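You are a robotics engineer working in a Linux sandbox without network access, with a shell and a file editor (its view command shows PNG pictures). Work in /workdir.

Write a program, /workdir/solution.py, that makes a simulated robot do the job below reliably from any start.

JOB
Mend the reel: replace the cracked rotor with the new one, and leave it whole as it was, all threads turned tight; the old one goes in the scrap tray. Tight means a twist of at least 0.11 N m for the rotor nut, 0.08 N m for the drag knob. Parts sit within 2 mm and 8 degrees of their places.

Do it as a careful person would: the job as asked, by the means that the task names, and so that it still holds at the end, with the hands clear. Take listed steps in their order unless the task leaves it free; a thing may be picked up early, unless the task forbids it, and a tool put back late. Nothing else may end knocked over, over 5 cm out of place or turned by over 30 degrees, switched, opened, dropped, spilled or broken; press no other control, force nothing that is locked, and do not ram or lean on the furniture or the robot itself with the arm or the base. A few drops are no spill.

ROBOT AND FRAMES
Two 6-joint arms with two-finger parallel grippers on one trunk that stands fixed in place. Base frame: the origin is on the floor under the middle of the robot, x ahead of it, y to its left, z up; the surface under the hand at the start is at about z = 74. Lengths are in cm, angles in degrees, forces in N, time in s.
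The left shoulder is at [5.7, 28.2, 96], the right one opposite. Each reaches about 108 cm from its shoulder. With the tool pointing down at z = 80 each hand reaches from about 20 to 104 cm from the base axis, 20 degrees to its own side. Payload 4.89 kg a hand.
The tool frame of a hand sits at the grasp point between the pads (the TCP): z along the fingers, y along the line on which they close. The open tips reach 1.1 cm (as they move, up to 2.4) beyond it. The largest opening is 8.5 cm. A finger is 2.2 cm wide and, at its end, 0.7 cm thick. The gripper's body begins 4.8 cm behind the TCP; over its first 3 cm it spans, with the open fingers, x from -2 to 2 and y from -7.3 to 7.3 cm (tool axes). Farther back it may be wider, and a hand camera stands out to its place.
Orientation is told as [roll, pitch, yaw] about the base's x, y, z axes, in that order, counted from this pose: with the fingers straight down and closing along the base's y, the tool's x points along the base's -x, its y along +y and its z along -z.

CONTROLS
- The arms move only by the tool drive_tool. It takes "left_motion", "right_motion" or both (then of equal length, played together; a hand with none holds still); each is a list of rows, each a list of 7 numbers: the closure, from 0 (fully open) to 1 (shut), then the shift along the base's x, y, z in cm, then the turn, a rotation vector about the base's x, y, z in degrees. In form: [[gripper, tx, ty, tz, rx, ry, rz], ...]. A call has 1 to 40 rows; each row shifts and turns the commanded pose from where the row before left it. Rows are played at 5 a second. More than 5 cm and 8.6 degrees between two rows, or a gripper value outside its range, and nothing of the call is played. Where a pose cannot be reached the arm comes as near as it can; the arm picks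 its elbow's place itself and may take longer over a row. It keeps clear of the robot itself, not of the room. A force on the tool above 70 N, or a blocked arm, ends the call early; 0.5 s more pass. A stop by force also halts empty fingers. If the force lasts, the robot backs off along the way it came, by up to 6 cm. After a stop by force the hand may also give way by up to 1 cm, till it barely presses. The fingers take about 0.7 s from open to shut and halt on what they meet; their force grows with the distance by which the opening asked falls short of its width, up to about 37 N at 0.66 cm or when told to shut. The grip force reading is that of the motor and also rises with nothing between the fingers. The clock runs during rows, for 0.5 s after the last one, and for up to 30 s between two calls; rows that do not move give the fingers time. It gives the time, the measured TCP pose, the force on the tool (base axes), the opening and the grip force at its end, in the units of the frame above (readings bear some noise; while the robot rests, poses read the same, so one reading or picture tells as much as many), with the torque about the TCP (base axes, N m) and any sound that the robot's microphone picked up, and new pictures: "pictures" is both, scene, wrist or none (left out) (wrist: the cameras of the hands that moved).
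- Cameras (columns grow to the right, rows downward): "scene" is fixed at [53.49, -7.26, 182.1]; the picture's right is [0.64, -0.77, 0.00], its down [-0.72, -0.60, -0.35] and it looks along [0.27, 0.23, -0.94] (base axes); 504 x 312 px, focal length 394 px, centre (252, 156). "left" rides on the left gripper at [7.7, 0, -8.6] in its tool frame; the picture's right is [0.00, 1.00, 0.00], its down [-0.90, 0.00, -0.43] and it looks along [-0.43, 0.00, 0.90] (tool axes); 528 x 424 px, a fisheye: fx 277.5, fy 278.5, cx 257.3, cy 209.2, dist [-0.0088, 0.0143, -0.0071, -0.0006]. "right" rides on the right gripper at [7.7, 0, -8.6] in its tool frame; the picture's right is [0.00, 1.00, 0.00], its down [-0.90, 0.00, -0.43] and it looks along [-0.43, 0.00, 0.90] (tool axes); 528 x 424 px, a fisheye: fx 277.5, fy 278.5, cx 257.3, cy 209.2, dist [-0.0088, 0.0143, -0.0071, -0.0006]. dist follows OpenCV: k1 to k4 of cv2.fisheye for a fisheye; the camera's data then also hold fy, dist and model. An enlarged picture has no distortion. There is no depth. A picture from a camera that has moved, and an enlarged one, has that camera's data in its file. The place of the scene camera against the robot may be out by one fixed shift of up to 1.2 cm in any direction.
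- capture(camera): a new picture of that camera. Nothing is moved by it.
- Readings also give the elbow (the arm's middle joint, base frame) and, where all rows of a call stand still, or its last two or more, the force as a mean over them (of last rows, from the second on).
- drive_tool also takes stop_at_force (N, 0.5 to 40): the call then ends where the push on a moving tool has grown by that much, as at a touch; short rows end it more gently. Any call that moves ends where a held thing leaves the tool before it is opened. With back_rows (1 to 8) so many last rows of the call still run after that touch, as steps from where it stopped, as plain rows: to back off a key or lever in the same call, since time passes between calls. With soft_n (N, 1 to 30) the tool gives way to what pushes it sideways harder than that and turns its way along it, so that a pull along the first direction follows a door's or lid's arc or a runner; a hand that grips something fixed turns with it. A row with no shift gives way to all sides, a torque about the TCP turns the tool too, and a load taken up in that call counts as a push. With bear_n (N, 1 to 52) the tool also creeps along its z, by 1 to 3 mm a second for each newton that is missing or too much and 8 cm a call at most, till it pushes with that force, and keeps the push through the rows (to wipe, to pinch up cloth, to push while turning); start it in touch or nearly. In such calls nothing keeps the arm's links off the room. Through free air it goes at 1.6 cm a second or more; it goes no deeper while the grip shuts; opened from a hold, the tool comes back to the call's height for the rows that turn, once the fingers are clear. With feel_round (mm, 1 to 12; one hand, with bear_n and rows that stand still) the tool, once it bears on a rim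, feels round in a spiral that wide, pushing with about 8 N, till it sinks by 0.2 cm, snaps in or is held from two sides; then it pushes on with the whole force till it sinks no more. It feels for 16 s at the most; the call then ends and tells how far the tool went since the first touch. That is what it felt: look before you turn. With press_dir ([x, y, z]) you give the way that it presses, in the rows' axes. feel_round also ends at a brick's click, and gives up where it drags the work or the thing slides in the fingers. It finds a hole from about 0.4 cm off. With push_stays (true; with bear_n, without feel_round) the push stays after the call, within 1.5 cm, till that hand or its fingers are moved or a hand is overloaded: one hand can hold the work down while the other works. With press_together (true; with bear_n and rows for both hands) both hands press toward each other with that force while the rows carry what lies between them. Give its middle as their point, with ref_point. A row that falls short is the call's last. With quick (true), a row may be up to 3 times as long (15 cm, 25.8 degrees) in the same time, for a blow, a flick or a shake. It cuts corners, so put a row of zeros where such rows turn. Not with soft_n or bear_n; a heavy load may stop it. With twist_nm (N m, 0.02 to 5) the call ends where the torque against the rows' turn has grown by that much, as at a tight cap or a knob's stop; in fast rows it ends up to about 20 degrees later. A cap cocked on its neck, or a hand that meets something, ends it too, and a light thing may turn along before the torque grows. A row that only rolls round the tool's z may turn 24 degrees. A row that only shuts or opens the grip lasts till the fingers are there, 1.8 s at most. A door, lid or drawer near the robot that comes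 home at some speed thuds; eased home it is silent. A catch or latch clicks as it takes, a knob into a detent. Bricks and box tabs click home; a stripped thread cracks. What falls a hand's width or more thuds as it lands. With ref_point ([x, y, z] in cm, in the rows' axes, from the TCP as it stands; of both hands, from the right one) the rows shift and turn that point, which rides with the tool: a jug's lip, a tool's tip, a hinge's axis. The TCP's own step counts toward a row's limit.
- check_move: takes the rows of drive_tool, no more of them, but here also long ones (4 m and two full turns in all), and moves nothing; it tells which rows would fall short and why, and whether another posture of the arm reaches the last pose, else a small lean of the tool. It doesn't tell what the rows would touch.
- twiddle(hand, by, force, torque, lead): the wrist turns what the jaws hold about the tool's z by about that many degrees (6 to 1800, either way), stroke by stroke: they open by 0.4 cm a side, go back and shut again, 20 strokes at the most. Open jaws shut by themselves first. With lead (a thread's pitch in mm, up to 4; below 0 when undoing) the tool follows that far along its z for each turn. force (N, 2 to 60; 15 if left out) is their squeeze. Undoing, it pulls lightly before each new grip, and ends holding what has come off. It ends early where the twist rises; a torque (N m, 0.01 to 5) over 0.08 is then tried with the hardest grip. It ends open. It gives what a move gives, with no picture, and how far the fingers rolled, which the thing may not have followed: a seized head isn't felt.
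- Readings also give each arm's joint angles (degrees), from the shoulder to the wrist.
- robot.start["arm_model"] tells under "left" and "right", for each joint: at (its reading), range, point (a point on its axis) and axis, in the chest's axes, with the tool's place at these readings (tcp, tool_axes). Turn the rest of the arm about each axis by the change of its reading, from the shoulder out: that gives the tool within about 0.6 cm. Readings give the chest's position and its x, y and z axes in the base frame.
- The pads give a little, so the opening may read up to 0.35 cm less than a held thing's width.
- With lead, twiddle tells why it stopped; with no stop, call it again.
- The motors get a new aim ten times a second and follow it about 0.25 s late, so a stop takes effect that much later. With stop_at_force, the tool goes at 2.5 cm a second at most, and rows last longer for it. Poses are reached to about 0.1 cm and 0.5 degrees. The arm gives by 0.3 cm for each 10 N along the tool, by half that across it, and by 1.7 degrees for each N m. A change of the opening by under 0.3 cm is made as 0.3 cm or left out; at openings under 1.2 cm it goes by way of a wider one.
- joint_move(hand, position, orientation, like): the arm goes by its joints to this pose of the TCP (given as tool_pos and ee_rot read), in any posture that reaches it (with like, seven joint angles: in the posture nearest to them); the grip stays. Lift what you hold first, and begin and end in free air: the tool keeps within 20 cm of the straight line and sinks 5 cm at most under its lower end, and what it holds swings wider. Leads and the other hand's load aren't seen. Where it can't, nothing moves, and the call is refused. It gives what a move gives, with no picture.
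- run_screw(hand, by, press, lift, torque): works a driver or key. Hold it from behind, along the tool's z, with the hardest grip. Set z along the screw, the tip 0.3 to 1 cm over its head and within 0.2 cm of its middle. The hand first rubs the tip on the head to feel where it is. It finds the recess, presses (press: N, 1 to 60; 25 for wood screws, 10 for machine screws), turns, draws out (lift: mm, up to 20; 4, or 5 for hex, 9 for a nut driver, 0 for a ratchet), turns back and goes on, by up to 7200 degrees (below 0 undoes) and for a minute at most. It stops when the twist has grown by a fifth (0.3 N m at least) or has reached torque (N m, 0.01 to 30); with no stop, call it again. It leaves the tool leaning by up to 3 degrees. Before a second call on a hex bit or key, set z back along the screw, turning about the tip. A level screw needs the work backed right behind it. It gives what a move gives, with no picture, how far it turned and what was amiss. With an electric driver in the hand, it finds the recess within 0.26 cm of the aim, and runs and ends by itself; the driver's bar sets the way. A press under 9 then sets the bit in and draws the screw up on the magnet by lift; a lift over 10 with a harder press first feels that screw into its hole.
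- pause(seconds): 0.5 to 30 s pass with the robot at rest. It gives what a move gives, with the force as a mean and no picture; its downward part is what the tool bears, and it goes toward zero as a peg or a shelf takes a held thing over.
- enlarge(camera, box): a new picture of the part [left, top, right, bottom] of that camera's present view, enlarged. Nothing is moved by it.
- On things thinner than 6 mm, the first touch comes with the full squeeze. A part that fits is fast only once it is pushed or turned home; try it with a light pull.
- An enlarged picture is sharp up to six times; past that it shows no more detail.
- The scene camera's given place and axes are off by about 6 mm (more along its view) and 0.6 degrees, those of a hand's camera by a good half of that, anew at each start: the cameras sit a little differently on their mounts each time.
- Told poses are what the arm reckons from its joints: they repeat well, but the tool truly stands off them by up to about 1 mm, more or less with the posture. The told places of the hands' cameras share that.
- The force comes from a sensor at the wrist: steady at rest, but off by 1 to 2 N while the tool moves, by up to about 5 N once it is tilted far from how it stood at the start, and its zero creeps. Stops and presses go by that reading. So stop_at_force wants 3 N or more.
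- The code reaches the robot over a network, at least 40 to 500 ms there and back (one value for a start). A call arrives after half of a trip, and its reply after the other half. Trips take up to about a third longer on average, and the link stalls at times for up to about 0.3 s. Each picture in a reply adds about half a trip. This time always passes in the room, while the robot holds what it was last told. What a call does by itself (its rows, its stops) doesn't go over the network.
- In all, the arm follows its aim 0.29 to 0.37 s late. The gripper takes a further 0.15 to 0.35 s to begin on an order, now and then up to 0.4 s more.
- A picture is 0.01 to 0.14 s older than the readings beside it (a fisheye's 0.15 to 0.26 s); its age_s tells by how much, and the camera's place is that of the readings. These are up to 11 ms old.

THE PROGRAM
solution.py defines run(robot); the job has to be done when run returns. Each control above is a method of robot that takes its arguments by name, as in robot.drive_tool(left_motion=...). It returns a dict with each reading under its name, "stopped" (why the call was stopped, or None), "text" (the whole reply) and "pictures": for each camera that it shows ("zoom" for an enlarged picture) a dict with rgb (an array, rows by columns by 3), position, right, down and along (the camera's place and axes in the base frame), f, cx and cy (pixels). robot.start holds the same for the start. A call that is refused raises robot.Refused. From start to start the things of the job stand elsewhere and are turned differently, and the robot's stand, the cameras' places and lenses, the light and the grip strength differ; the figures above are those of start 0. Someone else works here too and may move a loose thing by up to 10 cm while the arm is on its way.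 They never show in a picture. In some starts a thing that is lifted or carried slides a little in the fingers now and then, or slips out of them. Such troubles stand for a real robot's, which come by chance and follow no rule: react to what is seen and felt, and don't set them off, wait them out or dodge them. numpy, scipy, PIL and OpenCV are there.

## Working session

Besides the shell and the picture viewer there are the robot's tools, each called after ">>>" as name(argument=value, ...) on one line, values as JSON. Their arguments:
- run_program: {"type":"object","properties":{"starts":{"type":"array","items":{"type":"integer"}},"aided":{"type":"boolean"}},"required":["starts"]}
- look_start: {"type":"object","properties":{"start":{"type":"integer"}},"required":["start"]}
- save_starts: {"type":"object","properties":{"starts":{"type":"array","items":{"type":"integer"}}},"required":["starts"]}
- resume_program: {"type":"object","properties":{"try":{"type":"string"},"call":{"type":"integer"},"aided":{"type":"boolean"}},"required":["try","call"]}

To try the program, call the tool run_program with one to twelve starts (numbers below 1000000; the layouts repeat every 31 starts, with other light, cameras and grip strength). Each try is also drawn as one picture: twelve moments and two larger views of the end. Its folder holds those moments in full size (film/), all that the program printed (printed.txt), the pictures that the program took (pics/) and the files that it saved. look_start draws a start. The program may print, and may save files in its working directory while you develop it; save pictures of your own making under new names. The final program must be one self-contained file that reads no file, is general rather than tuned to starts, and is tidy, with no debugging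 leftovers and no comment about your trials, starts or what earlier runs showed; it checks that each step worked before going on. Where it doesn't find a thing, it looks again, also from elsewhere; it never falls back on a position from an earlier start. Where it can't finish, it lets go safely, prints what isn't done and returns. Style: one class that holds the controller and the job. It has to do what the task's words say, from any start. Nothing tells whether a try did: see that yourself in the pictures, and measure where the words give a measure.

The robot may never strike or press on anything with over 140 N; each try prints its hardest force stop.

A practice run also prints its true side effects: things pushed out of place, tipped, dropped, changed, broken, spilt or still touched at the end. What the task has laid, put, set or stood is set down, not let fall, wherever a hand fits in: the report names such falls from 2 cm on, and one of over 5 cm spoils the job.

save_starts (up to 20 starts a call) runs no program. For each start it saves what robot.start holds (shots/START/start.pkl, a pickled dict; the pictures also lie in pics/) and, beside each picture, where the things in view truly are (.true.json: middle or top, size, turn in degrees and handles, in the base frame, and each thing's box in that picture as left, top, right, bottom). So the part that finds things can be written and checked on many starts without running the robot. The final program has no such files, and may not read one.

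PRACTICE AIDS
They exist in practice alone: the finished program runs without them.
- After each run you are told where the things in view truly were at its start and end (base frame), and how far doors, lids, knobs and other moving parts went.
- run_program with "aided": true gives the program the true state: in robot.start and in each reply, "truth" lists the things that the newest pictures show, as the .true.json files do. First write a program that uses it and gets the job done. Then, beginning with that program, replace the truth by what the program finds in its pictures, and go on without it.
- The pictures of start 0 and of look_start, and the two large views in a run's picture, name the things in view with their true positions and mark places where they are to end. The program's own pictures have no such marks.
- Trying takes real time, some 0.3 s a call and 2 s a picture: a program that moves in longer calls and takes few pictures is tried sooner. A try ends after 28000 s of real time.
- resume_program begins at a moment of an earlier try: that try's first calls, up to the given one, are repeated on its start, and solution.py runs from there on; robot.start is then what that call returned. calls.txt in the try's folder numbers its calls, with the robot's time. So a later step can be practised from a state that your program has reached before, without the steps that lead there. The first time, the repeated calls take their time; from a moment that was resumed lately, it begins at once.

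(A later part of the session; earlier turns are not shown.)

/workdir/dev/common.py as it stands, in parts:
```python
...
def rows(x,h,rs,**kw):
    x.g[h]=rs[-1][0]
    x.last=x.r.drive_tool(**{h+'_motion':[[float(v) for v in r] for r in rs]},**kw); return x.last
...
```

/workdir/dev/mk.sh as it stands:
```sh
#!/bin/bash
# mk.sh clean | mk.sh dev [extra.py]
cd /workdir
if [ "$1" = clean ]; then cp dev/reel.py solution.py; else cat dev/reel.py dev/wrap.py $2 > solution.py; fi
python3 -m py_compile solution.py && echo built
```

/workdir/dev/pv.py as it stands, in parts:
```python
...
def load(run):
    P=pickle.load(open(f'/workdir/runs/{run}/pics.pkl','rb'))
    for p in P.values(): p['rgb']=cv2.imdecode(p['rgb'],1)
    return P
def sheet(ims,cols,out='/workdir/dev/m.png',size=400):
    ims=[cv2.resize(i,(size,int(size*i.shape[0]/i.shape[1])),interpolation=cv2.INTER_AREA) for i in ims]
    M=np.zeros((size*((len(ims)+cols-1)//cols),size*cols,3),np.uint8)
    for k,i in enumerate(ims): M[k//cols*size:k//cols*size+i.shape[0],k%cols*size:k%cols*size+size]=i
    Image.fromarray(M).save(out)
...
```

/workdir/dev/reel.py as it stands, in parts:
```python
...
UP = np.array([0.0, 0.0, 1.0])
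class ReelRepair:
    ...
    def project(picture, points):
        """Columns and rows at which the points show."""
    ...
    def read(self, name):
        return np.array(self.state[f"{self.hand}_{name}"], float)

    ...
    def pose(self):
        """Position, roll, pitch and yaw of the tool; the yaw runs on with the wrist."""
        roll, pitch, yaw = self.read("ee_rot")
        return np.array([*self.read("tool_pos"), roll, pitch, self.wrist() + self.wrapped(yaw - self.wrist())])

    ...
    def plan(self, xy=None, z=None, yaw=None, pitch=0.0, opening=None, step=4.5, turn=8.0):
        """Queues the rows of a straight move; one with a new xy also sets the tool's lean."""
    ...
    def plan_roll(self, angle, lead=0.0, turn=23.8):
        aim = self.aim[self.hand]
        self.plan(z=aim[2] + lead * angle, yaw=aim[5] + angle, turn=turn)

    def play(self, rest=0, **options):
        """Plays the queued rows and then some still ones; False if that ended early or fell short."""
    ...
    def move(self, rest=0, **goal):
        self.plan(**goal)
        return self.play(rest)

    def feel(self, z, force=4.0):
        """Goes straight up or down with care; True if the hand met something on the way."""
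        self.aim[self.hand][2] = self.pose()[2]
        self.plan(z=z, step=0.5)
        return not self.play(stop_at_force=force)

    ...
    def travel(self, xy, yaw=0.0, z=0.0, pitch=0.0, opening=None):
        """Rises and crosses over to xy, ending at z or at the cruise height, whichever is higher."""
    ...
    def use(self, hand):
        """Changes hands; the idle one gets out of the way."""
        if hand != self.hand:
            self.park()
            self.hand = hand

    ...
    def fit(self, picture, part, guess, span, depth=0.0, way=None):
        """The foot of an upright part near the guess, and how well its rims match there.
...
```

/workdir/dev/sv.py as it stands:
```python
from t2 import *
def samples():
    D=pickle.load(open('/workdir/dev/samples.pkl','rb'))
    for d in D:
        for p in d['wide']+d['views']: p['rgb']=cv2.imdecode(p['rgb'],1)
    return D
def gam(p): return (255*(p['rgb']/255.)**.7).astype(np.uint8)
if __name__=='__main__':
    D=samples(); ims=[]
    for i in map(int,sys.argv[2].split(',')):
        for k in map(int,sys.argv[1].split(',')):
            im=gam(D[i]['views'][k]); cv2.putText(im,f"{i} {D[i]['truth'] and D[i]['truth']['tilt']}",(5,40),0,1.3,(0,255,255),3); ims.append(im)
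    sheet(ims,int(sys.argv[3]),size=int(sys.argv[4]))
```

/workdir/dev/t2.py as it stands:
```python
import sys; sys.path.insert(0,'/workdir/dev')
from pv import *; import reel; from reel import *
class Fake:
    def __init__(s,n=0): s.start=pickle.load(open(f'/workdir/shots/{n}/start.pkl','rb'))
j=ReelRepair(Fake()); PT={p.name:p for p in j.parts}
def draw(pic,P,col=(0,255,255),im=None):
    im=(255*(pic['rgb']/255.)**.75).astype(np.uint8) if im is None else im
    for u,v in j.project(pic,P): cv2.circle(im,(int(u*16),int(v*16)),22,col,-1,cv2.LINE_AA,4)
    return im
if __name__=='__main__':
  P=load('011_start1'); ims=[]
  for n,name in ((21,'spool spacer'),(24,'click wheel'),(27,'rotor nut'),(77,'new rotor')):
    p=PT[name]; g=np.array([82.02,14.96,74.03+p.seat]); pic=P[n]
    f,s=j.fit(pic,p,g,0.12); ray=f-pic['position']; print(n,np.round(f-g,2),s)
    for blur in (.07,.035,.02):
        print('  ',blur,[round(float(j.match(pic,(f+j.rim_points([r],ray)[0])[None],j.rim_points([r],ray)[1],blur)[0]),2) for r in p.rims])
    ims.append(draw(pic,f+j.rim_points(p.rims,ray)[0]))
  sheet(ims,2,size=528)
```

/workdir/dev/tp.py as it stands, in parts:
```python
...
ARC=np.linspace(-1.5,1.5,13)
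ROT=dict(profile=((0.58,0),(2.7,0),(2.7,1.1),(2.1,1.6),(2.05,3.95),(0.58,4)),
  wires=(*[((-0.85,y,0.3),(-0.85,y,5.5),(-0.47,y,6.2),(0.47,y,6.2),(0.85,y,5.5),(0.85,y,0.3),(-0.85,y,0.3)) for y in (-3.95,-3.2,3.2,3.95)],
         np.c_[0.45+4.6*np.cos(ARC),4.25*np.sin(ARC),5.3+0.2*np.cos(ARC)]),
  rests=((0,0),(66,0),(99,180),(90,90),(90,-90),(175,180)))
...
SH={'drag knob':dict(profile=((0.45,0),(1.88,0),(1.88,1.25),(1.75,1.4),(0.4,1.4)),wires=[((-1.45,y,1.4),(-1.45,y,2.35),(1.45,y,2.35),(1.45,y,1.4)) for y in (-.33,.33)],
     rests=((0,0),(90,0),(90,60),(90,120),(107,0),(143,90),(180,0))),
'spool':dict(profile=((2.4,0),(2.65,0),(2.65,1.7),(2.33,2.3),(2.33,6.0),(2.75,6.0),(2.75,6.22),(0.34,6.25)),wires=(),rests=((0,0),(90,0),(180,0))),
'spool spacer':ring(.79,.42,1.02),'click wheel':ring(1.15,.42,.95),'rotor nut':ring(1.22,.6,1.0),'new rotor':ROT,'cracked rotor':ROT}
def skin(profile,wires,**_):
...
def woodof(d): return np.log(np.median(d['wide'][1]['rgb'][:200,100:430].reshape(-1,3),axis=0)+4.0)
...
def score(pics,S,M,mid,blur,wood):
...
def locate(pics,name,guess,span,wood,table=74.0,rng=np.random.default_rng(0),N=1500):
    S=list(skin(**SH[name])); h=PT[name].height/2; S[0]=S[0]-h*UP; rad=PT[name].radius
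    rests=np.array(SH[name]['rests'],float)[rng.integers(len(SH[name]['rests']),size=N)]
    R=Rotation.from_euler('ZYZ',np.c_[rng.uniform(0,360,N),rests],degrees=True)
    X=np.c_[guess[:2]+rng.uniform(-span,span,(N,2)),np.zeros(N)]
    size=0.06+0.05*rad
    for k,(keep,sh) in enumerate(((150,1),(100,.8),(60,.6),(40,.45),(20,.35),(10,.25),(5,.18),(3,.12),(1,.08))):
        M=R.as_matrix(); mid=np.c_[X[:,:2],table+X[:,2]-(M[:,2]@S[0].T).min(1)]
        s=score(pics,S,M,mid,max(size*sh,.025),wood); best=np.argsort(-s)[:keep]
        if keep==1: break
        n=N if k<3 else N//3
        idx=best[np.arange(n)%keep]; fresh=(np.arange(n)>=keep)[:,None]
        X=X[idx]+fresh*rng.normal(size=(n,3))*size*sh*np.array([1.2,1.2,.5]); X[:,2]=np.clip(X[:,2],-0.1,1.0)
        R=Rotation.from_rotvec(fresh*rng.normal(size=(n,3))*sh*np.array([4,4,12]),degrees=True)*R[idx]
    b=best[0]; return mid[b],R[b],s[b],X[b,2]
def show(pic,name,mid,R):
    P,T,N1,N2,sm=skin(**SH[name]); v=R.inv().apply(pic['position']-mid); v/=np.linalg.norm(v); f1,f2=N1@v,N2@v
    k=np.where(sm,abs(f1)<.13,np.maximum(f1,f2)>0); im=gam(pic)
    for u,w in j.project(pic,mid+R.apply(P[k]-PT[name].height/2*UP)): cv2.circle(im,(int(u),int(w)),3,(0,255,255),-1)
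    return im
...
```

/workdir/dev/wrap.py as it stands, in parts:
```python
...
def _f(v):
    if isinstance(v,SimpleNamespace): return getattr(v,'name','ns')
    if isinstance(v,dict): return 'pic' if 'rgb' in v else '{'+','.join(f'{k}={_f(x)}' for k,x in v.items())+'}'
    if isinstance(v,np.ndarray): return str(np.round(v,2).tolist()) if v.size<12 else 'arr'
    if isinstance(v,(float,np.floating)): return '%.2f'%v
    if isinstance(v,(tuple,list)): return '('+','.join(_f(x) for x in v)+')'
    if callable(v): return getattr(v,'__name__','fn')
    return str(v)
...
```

View /workdir/dev/m.png

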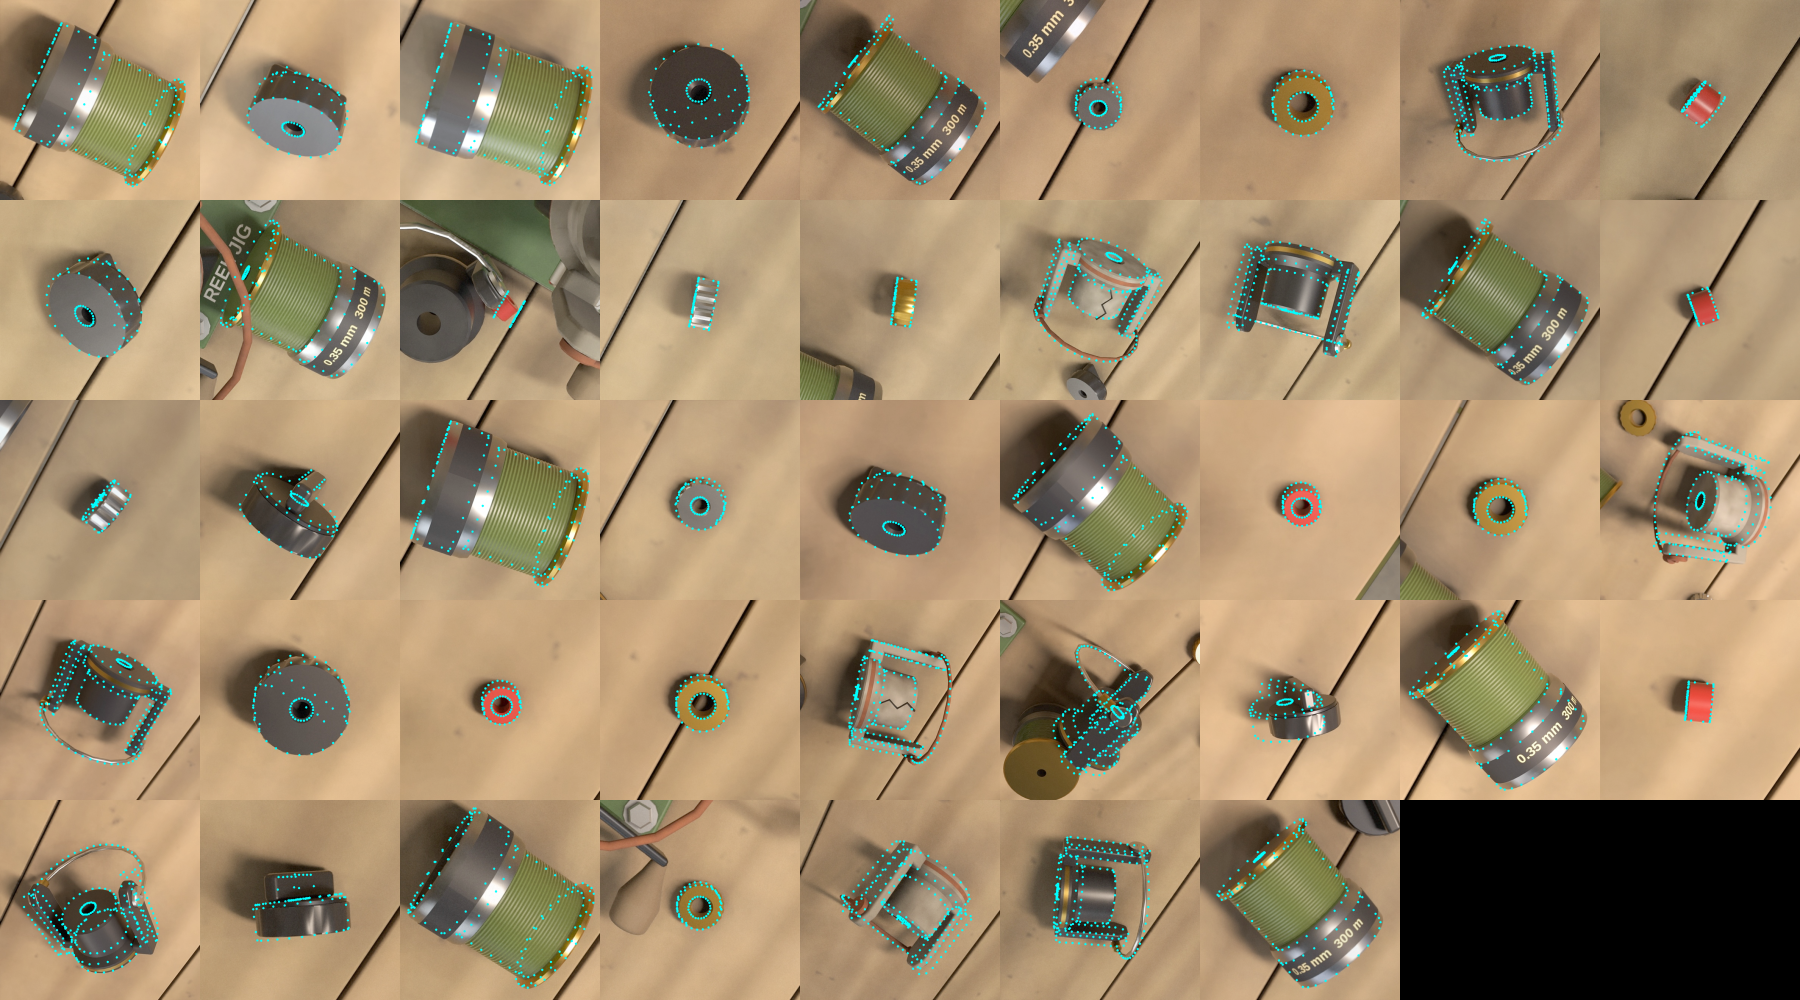

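```bash
cd /workdir/dev; python3 - <<'E'
from tp import *
D=samples(); res=pickle.load(open('poses.pkl','rb')); ims=[]
for i,k in ((41,3),(31,3),(15,3),(26,3),(7,0),(14,4),(36,0),(40,5)):
    pic=D[i]['views'][k]; mid,R=res[i]; P,T,N1,N2,sm=skin(**SH[D[i]['name']]); v=R.inv().apply(pic['position']-mid); v/=np.linalg.norm(v); f1,f2=N1@v,N2@v
    kk=np.where(sm,abs(f1)<.13,np.maximum(f1,f2)>0); ims.append(draw(pic,mid+R.apply(P[kk]-3.125*UP)))
sheet(ims,4,size=480)
E
```

```text
(no output)
```

View /workdir/dev/m.png

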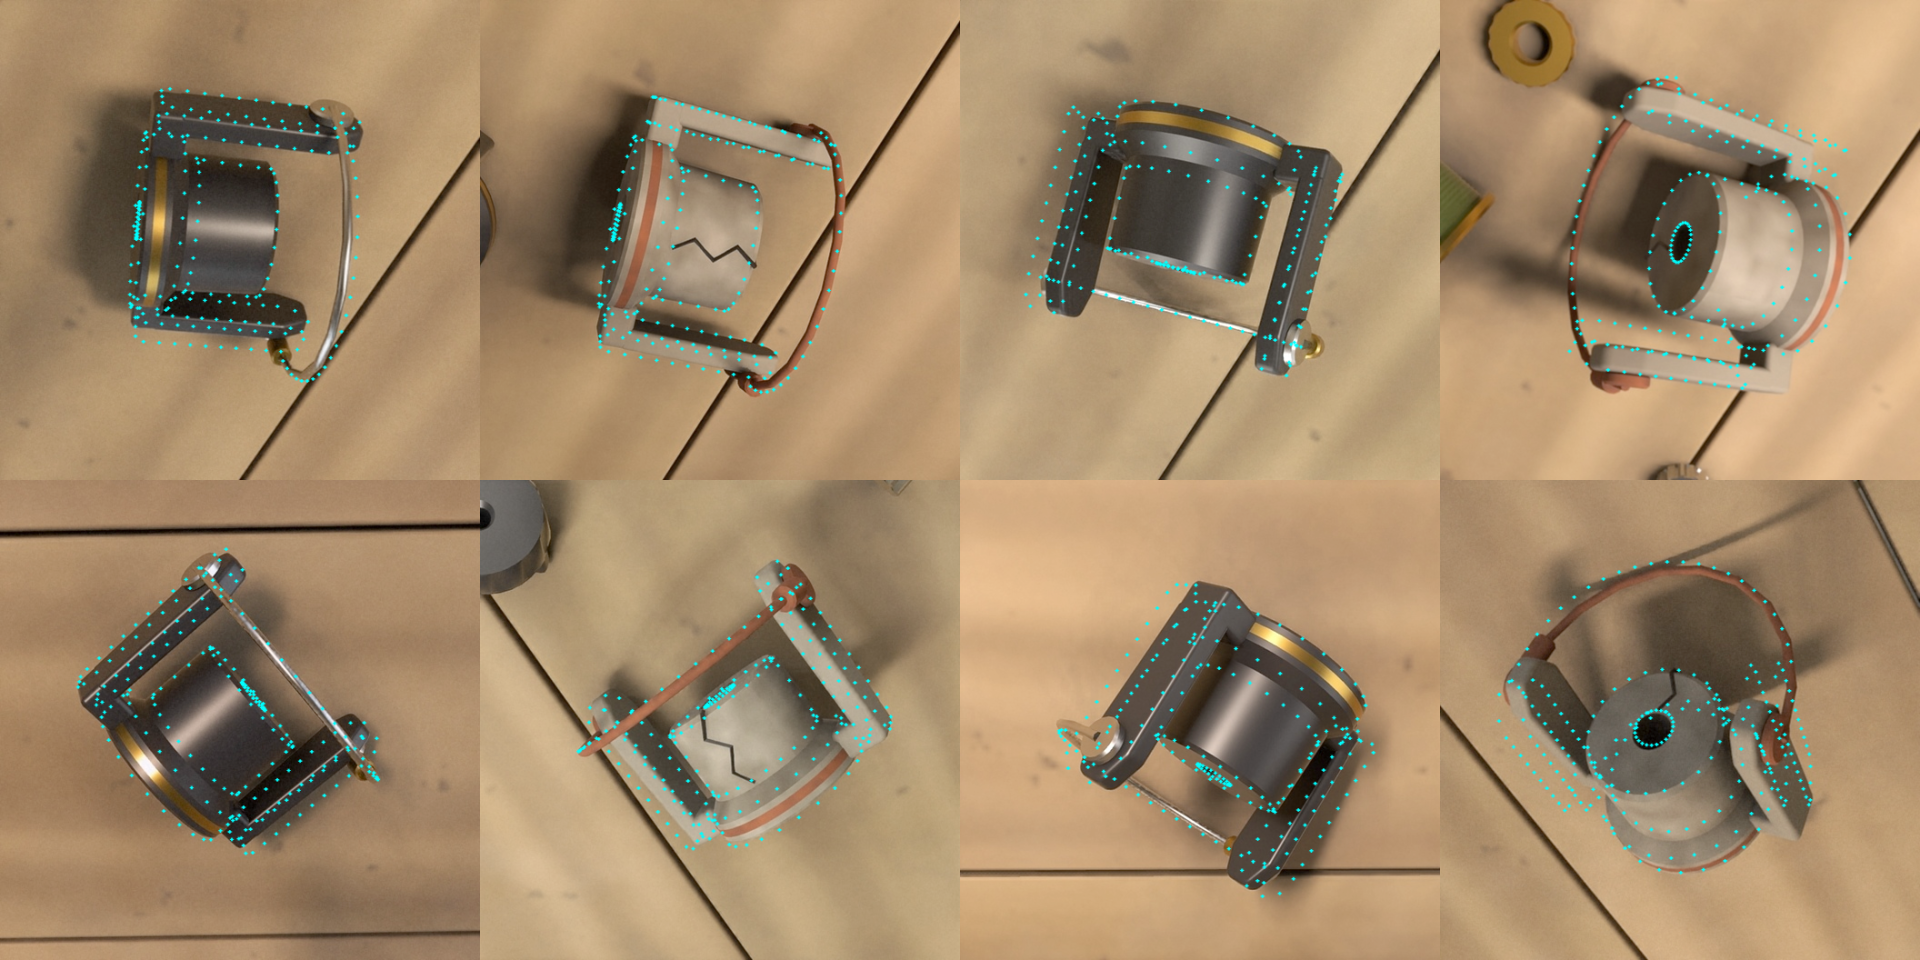

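```bash
cd /workdir/dev; python3 - <<'E'
s=open('tp.py').read()
s=s.replace("R=Rotation.from_rotvec(fresh*rng.normal(size=(n,3))*sh*np.array([4,4,12]),degrees=True)*R[idx]",
"q=fresh*rng.normal(size=(n,4))*sh*np.array([3,3,10,12]); R=Rotation.from_rotvec(q[:,:3],degrees=True)*R[idx]*Rotation.from_rotvec(q[:,3:]*UP,degrees=True)")
s=s.replace("((150,1),(100,.8),(60,.6),(40,.45),(20,.35),(10,.25),(5,.18),(3,.12),(1,.08))","((200,1),(150,.85),(100,.7),(70,.6),(50,.5),(30,.4),(20,.33),(12,.26),(8,.2),(5,.15),(3,.1),(1,.08))")
s=s.replace("n=N if k<3 else N//3","n=N if k<6 else N//3")
s=s.replace("(90,0),(90,60),(90,120)","(90,0),(90,45),(90,90),(90,135)")
open('tp.py','w').write(s)
E
cat > fr.py <<'E'
import tp
from tp import *
D=samples(); idx=[7,14,15,26,27,31,36,40,41]
def shape(p):
    rb,hb,hc,rbody,ht,ax,y0,y1,z0,z1,z2,xt,bx,ba,by,bz,bs=p
    return dict(profile=((0.58,0),(rb,0),(rb,hb),(rbody,hc),(rbody-.03,ht),(0.58,4)),
      wires=(*[((-ax,y,z0),(-ax,y,z1),(-xt,y,z2),(xt,y,z2),(ax,y,z1),(ax,y,z0),(-ax,y,z0)) for y in (-y1,-y0,y0,y1)],np.c_[bx+ba*np.cos(ARC),by*np.sin(ARC),bz+bs*np.cos(ARC)]),rests=ROT['rests'])
p=np.array([2.7,1.1,1.6,2.1,3.95,.85,3.2,3.95,.3,5.5,6.2,.47,.45,4.6,4.25,5.3,.2])
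poses={}
for i in idx:
    mid,R,s,l=locate(D[i]['views'],'new rotor',np.array(D[i]['truth']['centre'][:2]),1.5,woodof(D[i])); poses[i]=[mid,R]
FC={}; _f=tp.field
def cf(pic,sg):
    k=(id(pic),round(sg,0))
    if k not in FC: FC[k]=_f(pic,max(round(sg,0),1))
    return FC[k]
tp.field=cf; tp.LAM=0; rng=np.random.default_rng(0)
def S_(p): S=list(skin(**shape(p))); S[0]=S[0]-3.125*UP; return S
def tot(p,b): S=S_(p); return np.mean([score(D[i]['views'],S,poses[i][1].as_matrix()[None],poses[i][0][None],b,0)[0] for i in idx])
for it,b in enumerate((.1,.08,.06,.05,.05)):
    S=S_(p)
    for i in idx:
        for sh in (1,.5,.25):
            n=300; f=(np.arange(n)>0)[:,None]; mid=poses[i][0]+f*rng.normal(size=(n,3))*.06*sh; R=Rotation.from_rotvec(f*rng.normal(size=(n,3))*2*sh,degrees=True)*poses[i][1]
            k=score(D[i]['views'],S,R.as_matrix(),mid,b,0).argmax(); poses[i]=[mid[k],R[k]]
    for q in range(len(p)):
        c=[p+d*np.eye(len(p))[q] for d in (0,-b,b,-2*b,2*b)]; p=c[int(np.argmax([tot(x,b) for x in c]))]
    print(it,round(tot(p,b),3),p.round(2).tolist())
S=S_(p); ims=[]
for i in idx:
    mid,R=poses[i]; print(i,R.as_euler('ZYZ',degrees=True).round(0),'lift',round((mid+R.apply(S[0]))[:,2].min()-74,2))
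SH['new rotor']=shape(p)
for i,k in ((41,3),(31,3),(15,3),(26,3),(7,0),(14,4),(36,0),(40,5)): ims.append(show(D[i]['views'][k],'new rotor',*poses[i]))
sheet(ims,4,size=400)
E
time python3 fr.py
```

```text
0 0.407 [2.6, 0.9, 1.4, 2.1, 4.05, 0.65, 3.2, 3.85, 0.4, 5.5, 6.2, 0.47, 0.45, 4.6, 4.25, 5.3, 0.2]
1 0.429 [2.6, 0.74, 1.32, 2.1, 4.05, 0.73, 3.2, 3.85, 0.4, 5.42, 6.28, 0.39, 0.37, 4.6, 4.25, 5.3, 0.2]
2 0.415 [2.6, 0.74, 1.32, 2.1, 3.99, 0.73, 3.2, 3.91, 0.52, 5.36, 6.22, 0.39, 0.31, 4.6, 4.25, 5.3, 0.2]
3 0.42 [2.6, 0.74, 1.32, 2.1, 3.99, 0.73, 3.2, 3.91, 0.57, 5.36, 6.17, 0.39, 0.31, 4.6, 4.2, 5.3, 0.2]
4 0.421 [2.6, 0.74, 1.32, 2.1, 3.99, 0.73, 3.2, 3.91, 0.62, 5.36, 6.17, 0.39, 0.31, 4.6, 4.2, 5.3, 0.2]
7 [ 130.   95. -165.] lift -0.1
14 [ 97.  98. 166.] lift 0.08
15 [105.  69.  31.] lift 0.19
26 [ 8. 68. 32.] lift 0.13
27 [  95.   97. -167.] lift -0.03
31 [-167.   97.  169.] lift -0.01
36 [-37.  68. -32.] lift 0.22
40 [ 79.  67. -30.] lift 0.19
41 [-159.   98. -165.] lift 0.05
real	0m49.695s
user	1m18.860s
sys	0m2.147s
```

View /workdir/dev/m.png

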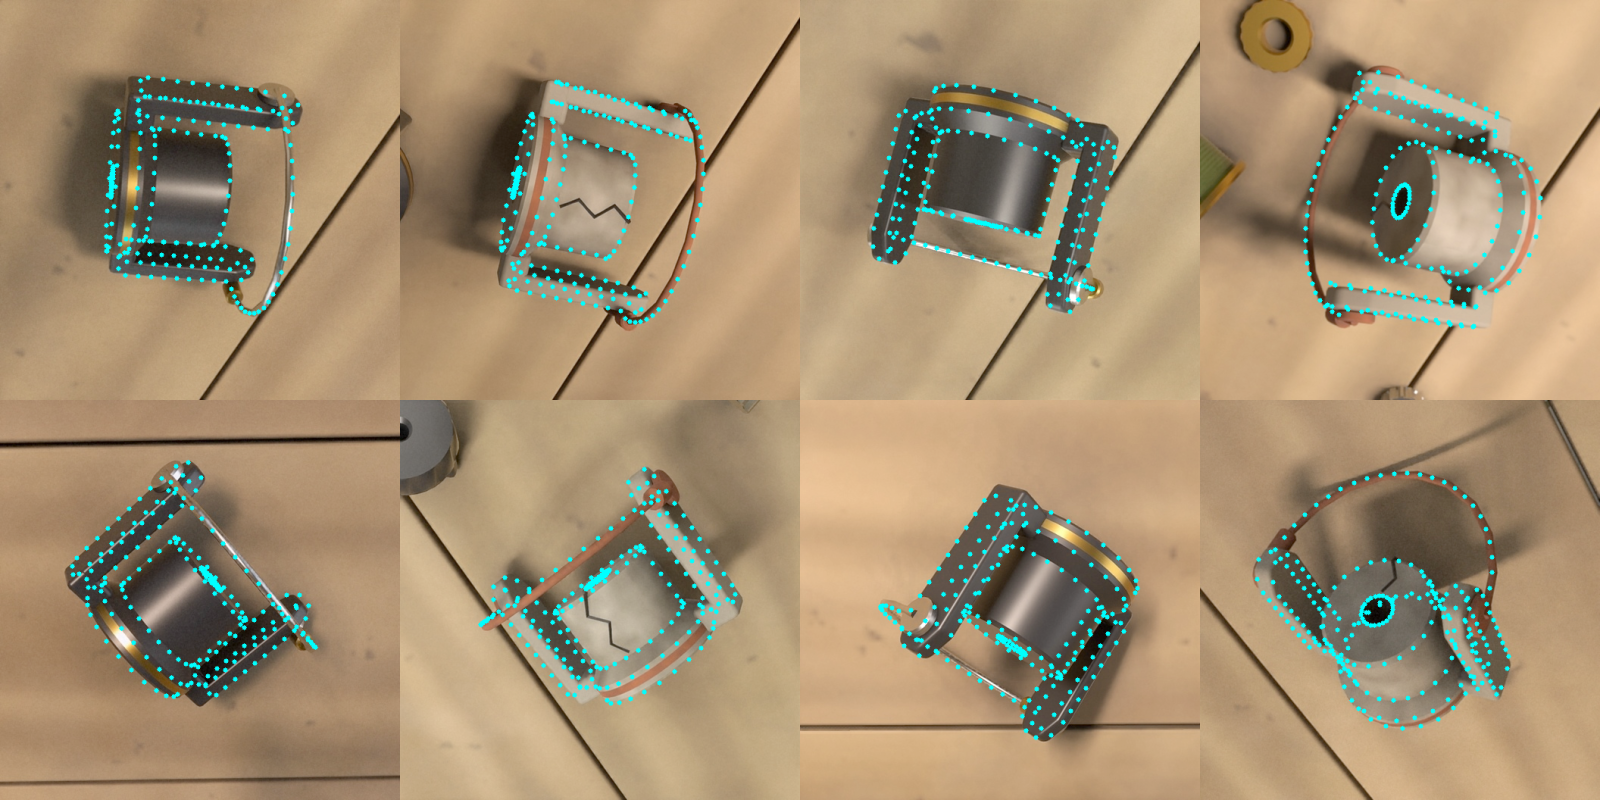

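```bash
cd /workdir; cat > dev/x4.py <<'E'
def MAIN(job):
    job.use('left'); r=job.robot.r
    job.travel((58,8),z=100,opening=3.0)
    def chk(label):
        rows,job.rows=job.rows,[]
        a=r.check_move(left_motion=rows[:40]); print(label,len(rows),{k:v for k,v in a.items() if k not in('pictures',) and not k.startswith(('left_','right_','chest'))})
    a0=job.aim['left'].copy()
    for label,kw in (('ok',dict(xy=(60,8),z=85,pitch=-30)),('far',dict(xy=(120,8),z=85)),('near',dict(xy=(42,8),z=85,pitch=-60)),('wrist',dict(xy=(58,8),yaw=200))):
        job.plan(**kw); chk(label); job.aim['left']=a0.copy()
    print(r.check_move(left_motion=[[0.5,60,0,-10,0,0,0],[0.5,-60,0,0,0,-45,0]])['text'])
    for yaw,pitches in ((90,(0,-35,-42,-48,45,55)),(0,(-38,))):
        job.move(xy=(58,8),z=92); job.plan_roll(yaw-job.aim['left'][5]); job.play()
        for p in pitches:
            job.move(xy=(58,8),z=82,pitch=p,rest=2); t=job.feel(74.5); job.play(rest=1)
            print(yaw,p,t,job.pose().round(2),job.read('joint angles'),job.read('wrist_force'),job.read('moment'))
            job.move(z=84)
    job.move(xy=(58,8),z=95)
E
dev/mk.sh dev dev/x4.py; python3 - <<'E'
import pickle,numpy as np
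s=pickle.load(open('/workdir/shots/0/start.pkl','rb'))
for h in ('left','right'):
    m=s['arm_model'][h]; print({k:np.round(v,1).tolist() for k,v in m.items()})
E
```

```text
builtTraceback (most recent call last):
  File "<stdin>", line 4, in <module>
    return _wrapfunc(a, 'round', decimals=decimals, out=out)
    return _wrapit(obj, method, *args, **kwds)
    result = getattr(arr, method)(*args, **kwds)
numpy._core._exceptions._UFuncOutputCastingError: Cannot cast ufunc 'multiply' output from dtype('float64') to dtype('bool') with casting rule 'same_kind'
```

>>> run_program(starts=[0], aided=true)

```text
start 0: the program ran to its end; ended at 77 s after 40 calls; force stops 0; side effects: none; picture: runs/016_start0/film.png
truly, at the start (base frame, cm): rotor middle [88.2, 21.9, 77.1], turned 13.0 degrees; spool middle [82.0, 15.0, 89.2], turned -90.0 degrees; drag knob middle [82.0, 15.0, 93.7], turned -90.0 degrees; cracked rotor middle [80.7, 15.0, 86.3], turned -90.0 degrees; scrap top [89.0, -13.4, 74.4], turned -119.0 degrees
truly, at the end (base frame, cm): rotor middle [88.2, 21.9, 77.1], turned 13.0 degrees; spool middle [82.0, 15.0, 89.2], turned -90.0 degrees; drag knob middle [82.0, 15.0, 93.7], turned -90.0 degrees; cracked rotor middle [80.7, 15.0, 86.3], turned -90.0 degrees; scrap top [89.0, -13.4, 74.4], turned -119.0 degrees; scrap tray middle [89.0, -13.4, 75.5], turned -119.0 degrees
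: 'drag knob', 'centre': [82.0, 15.0, 93.7], 'size': [3.8, 3.8, 2.4], 'yaw': -90.0, 'tilt': 0, 'foot_top_z': [92.5, 94.9]}, {'name': 'cracked rotor', 'centre': [80.7, 15.0, 86.3], 'size': [9.0, 8.0, 6.2], 'yaw': -90.0, 'tilt': 0, 'foot_top_z': [83.2, 89.4]}, {'name': 'scrap', 'top': [89.0, -13.4, 74.4], 'size': [13.4, 13.4], 'yaw': -119.0}]}
wrist 26 {'stopped': None, 'text': 'left hand would fall short: row 21, 22, 23, 24, 25, 26 (row 21: joint 6 at its end (1 is at the shoulder); short by 0.1 cm and 7.0 degrees; another posture of the arm reaches the last pose)', 'left hand would fall short': 'row 21, 22, 23, 24, 25, 26 (row 21: joint 6 at its end (1 is at the shoulder); short by 0.1 cm and 7.0 degrees; another posture of the arm reaches the last pose)', 'truth': [{'name': 'rotor', 'centre': [88.2, 21.9, 77.1], 'size': [9.0, 8.0, 6.2], 'yaw': 13.0, 'tilt': 0, 'foot_top_z': [74.0, 80.2]}, {'name': 'spool', 'centre': [82.0, 15.0, 89.2], 'size': [5.5, 5.5, 6.2], 'yaw': -90.0, 'tilt': 0, 'foot_top_z': [86.1, 92.3]}, {'name': 'drag knob', 'centre': [82.0, 15.0, 93.7], 'size': [3.8, 3.8, 2.4], 'yaw': -90.0, 'tilt': 0, 'foot_top_z': [92.5, 94.9]}, {'name': 'cracked rotor', 'centre': [80.7, 15.0, 86.3], 'size': [9.0, 8.0, 6.2], 'yaw': -90.0, 'tilt': 0, 'foot_top_z': [83.2, 89.4]}, {'name': 'scrap', 'top': [89.0, -13.4, 74.4], 'size': [13.4, 13.4], 'yaw': -119.0}]}
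left hand would fall short: row 1, 2 (row 1: joint 3 at its end (1 is at the shoulder); short by 29.6 cm and 0.0 degrees; another posture of the arm reaches the last pose)
90 0 True [58.03  7.95 76.34  0.   -0.1  89.8 ] [ 20.8  36.3   0.  103.  139.3  90.1 110.6] [ 0.   0.4 -0.3] [-0.07 -0.01  0.01]
90 -35 True [ 57.99   8.04  76.52   0.   -34.9   90.  ] [ 31.7  45.7   0.   85.5 111.2 119.1 126.9] [-0.1  0.5  0.1] [-0.03 -0.06 -0.02]
90 -42 True [ 58.     7.94  76.49  -0.3  -41.9   90.2 ] [ 33.4  48.7   0.   81.2 103.9 124.1 131.5] [-0.1  0.1 -0.2] [ 0.09 -0.06 -0.02]
90 -48 True [ 57.93   8.07  76.41  -0.1  -47.8   90.  ] [ 34.5  51.3   0.   77.7  97.1 127.7 135.6] [0.3 0.2 0.1] [ 0.01 -0.06 -0.02]
90 45 True [58.01  8.   76.43  0.2  44.8  90.1 ] [  3.8  39.6   0.  116.3 159.6  45.3  95.4] [0.  0.  0.2] [-0.06  0.09  0.06]
90 55 True [57.96  8.06 76.26 -0.1  55.   89.9 ] [  0.8  43.3   0.  117.4 161.9  35.   91.4] [-1.  -0.8  0.9] [0.02 0.05 0.18]
0 -38 True [ 58.04   7.97  76.5    0.   -38.1   -0.1 ] [ 27.1  42.6   0.  120.3 197.7 106.3  21.9] [1.4 0.  0.1] [-0.01  0.18 -0.01]
sim time 77.2 calls 35
```

```bash
cd /workdir; sed -E "s/, 'truth'.*//" runs/016_start0/printed.txt | head -4 | cut -c1-400; python3 - <<'E'
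import pickle,numpy as np
s=pickle.load(open('/workdir/shots/0/start.pkl','rb'))
m=s['arm_model']['left']
for k,v in m.items():
    try: print(k,np.round(np.array(v,float),1).tolist())
    except Exception: print(k,v)
E
```

```text
ok 4 {'stopped': None, 'text': 'every row is in reach', 'every row is in reach': ''
far 15 {'stopped': None, 'text': 'left hand would fall short: row 8, 9, 10, 11, 12, 13, 14, 15 (row 8: joint 3 at its end (1 is at the shoulder); short by 1.6 cm and 0.0 degrees; no clear posture reaches the last pose from here)', 'left hand would fall short': 'row 8, 9, 10, 11, 12, 13, 14, 15 (row 8: joint 3 at its end (1 is at the shoulder); short by 1.6 cm and 0.0 degrees; no clear posture reac
near 8 {'stopped': None, 'text': 'every row is in reach', 'every row is in reach': ''
wrist 26 {'stopped': None, 'text': 'left hand would fall short: row 21, 22, 23, 24, 25, 26 (row 21: joint 6 at its end (1 is at the shoulder); short by 0.1 cm and 7.0 degrees; another posture of the arm reaches the last pose)', 'left hand would fall short': 'row 21, 22, 23, 24, 25, 26 (row 21: joint 6 at its end (1 is at the shoulder); short by 0.1 cm and 7.0 degrees; another posture of the arm re
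at [1.1, 3.4, 0.0, 82.3, 85.6, 89.9, 1.2]
range [[-170.0, 170.0], [-95.0, 112.0], [0.0, 0.0], [2.0, 164.0], [-66.0, 273.0], [-170.0, 170.0], [-175.0, 175.0]]
point [[6.0, 42.0, 0.0], [5.7, 28.2, 0.0], [5.7, 28.2, 0.0], [8.5, 41.2, 42.4], [47.6, 40.5, 45.4], [47.3, 27.8, 45.4], [57.3, 27.6, 35.4]]
axis [[0.0, 0.0, -1.0], [0.0, 1.0, 0.0], [0.0, 0.0, 0.0], [0.0, 1.0, 0.0], [-0.0, -1.0, 0.0], [1.0, -0.0, -0.0], [0.0, 0.0, 1.0]]
slides [0.0, 0.0, 0.0, 0.0, 0.0, 0.0, 0.0]
tcp [57.3, 27.6, 21.2]
tool_axes [[-1.0, -0.0, 0.0], [-0.0, 1.0, -0.0], [-0.0, -0.0, -1.0]]
```

View /workdir/runs/016_start0/film.png

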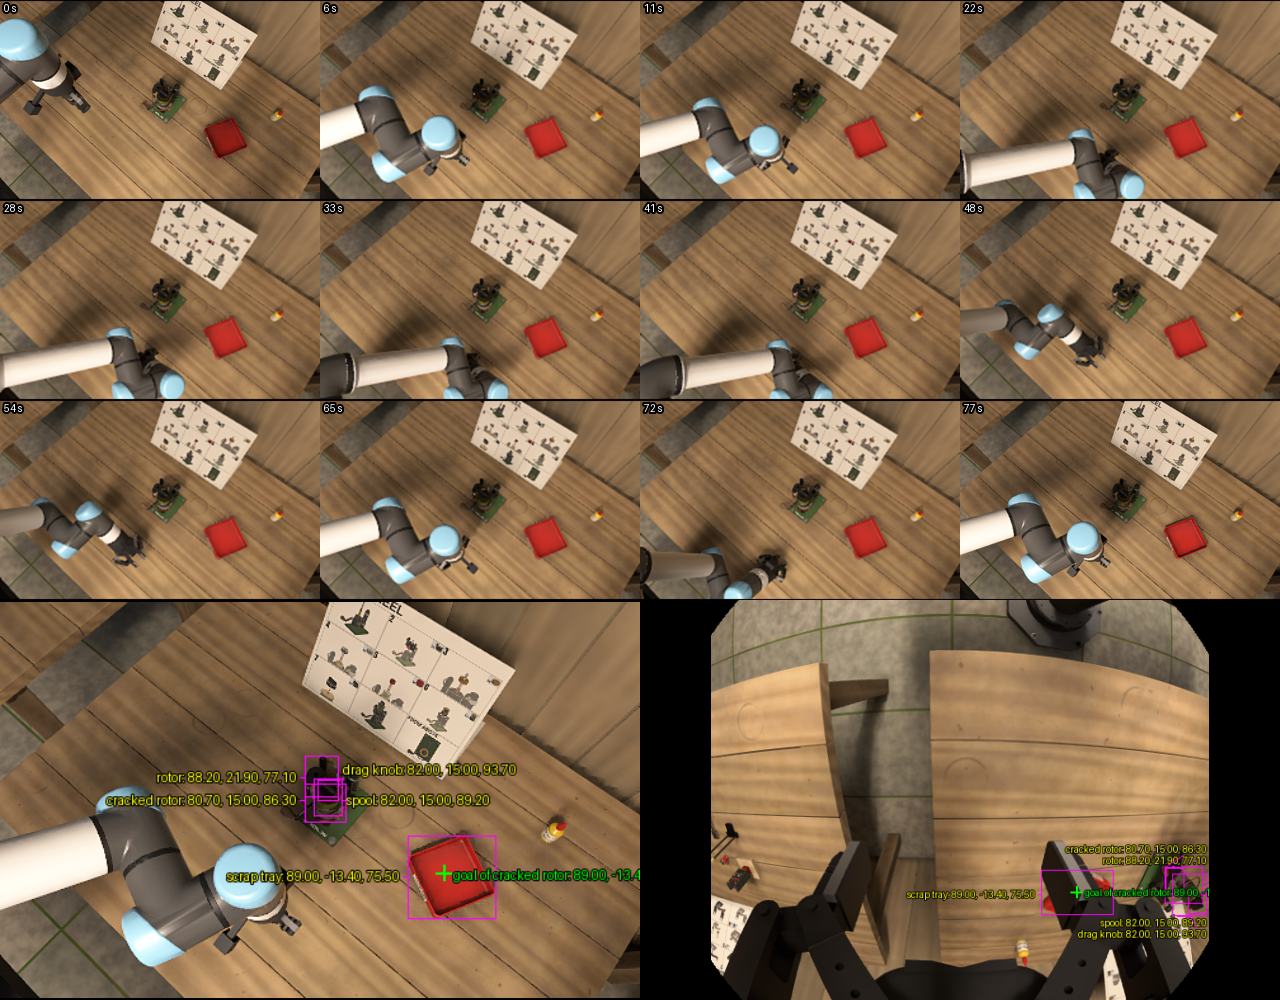

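```bash
cd /workdir/dev; cat > tf.py <<'E'
from sv import *
import re,glob
def under(p):
    h=p.height; b={'rotor nut':.54}.get(p.name,.35)
    return b,h
def test(pic,p,g):
    b,h=under(p); out=[]
    foot,s=j.fit(pic,p,g,0.5)
    for c in (0.06,0.12):
        q=SimpleNamespace(rims=((b+c,h,180),(b,h-c,180))); out.append(j.fit(pic,q,foot,0.1)[1])
    return s,out[0]-out[1]
R={}
for d in samples():
    if d['truth']['tilt']==180 and d['name']!='drag knob':
        p=PT[d['name']]; R.setdefault((p.name,180,'far'),[]).extend(test(d['views'][k],p,np.r_[d['truth']['centre'][:2],74.]) for k in (0,3,4))
for run in sorted(glob.glob('/workdir/runs/015_*')):
    P=load(run.split('/')[-1])
    for n,pic in P.items():
        if pic.get('model')=='fisheye' or pic['held']: continue
        for nm in ('rotor nut','click wheel','spool spacer'):
            t=pic['truth'].get(nm)
            if t and t['foot_top_z'][0]<74.2 and np.abs(j.project(pic,np.array(t['centre']))-264).max()<70 and pic['pose'][2]>80:
                r=test(pic,PT[nm],np.r_[t['centre'][:2],74.])
                if r[0]>.31: R.setdefault((nm,t['tilt'] and 180*(t['tilt']>90),'far' if pic['pose'][2]>87 else 'near'),[]).append(r)
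for k in sorted(R):
    a=np.array(R[k]); print(k,len(a),'fit',a[:,0].min().round(2),'diff',np.sort(a[:,1]).round(2).tolist())
E
python3 tf.py
```

```text
('click wheel', 0, 'far') 26 fit 0.48 diff [0.2, 0.21, 0.21, 0.21, 0.21, 0.21, 0.22, 0.22, 0.22, 0.22, 0.22, 0.23, 0.23, 0.23, 0.23, 0.24, 0.24, 0.24, 0.24, 0.24, 0.24, 0.25, 0.25, 0.25, 0.26, 0.27]
('click wheel', 0, 'near') 10 fit 0.49 diff [0.28, 0.28, 0.28, 0.29, 0.29, 0.29, 0.3, 0.31, 0.31, 0.32]
('click wheel', 180, 'far') 6 fit 0.47 diff [-0.12, -0.05, -0.05, -0.05, -0.04, -0.03]
('rotor nut', 0, 'far') 18 fit 0.54 diff [0.2, 0.22, 0.24, 0.24, 0.24, 0.24, 0.24, 0.25, 0.25, 0.25, 0.26, 0.26, 0.26, 0.26, 0.26, 0.27, 0.27, 0.29]
('rotor nut', 0, 'near') 14 fit 0.65 diff [0.24, 0.24, 0.25, 0.25, 0.25, 0.26, 0.26, 0.26, 0.27, 0.27, 0.27, 0.29, 0.3, 0.31]
('rotor nut', 180, 'far') 13 fit 0.45 diff [-0.17, -0.12, -0.11, -0.11, -0.11, -0.1, -0.1, -0.08, -0.07, -0.06, -0.06, -0.06, -0.05]
('rotor nut', 180, 'near') 1 fit 0.54 diff [-0.24]
('spool spacer', 0, 'far') 12 fit 0.58 diff [0.21, 0.21, 0.21, 0.22, 0.22, 0.22, 0.23, 0.23, 0.23, 0.23, 0.23, 0.24]
('spool spacer', 0, 'near') 10 fit 0.6 diff [0.22, 0.22, 0.23, 0.23, 0.23, 0.24, 0.24, 0.25, 0.26, 0.26]
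('spool spacer', 180, 'far') 8 fit 0.6 diff [0.0, 0.01, 0.02, 0.03, 0.05, 0.05, 0.05, 0.06]
('spool spacer', 180, 'near') 1 fit 0.61 diff [-0.09]
```

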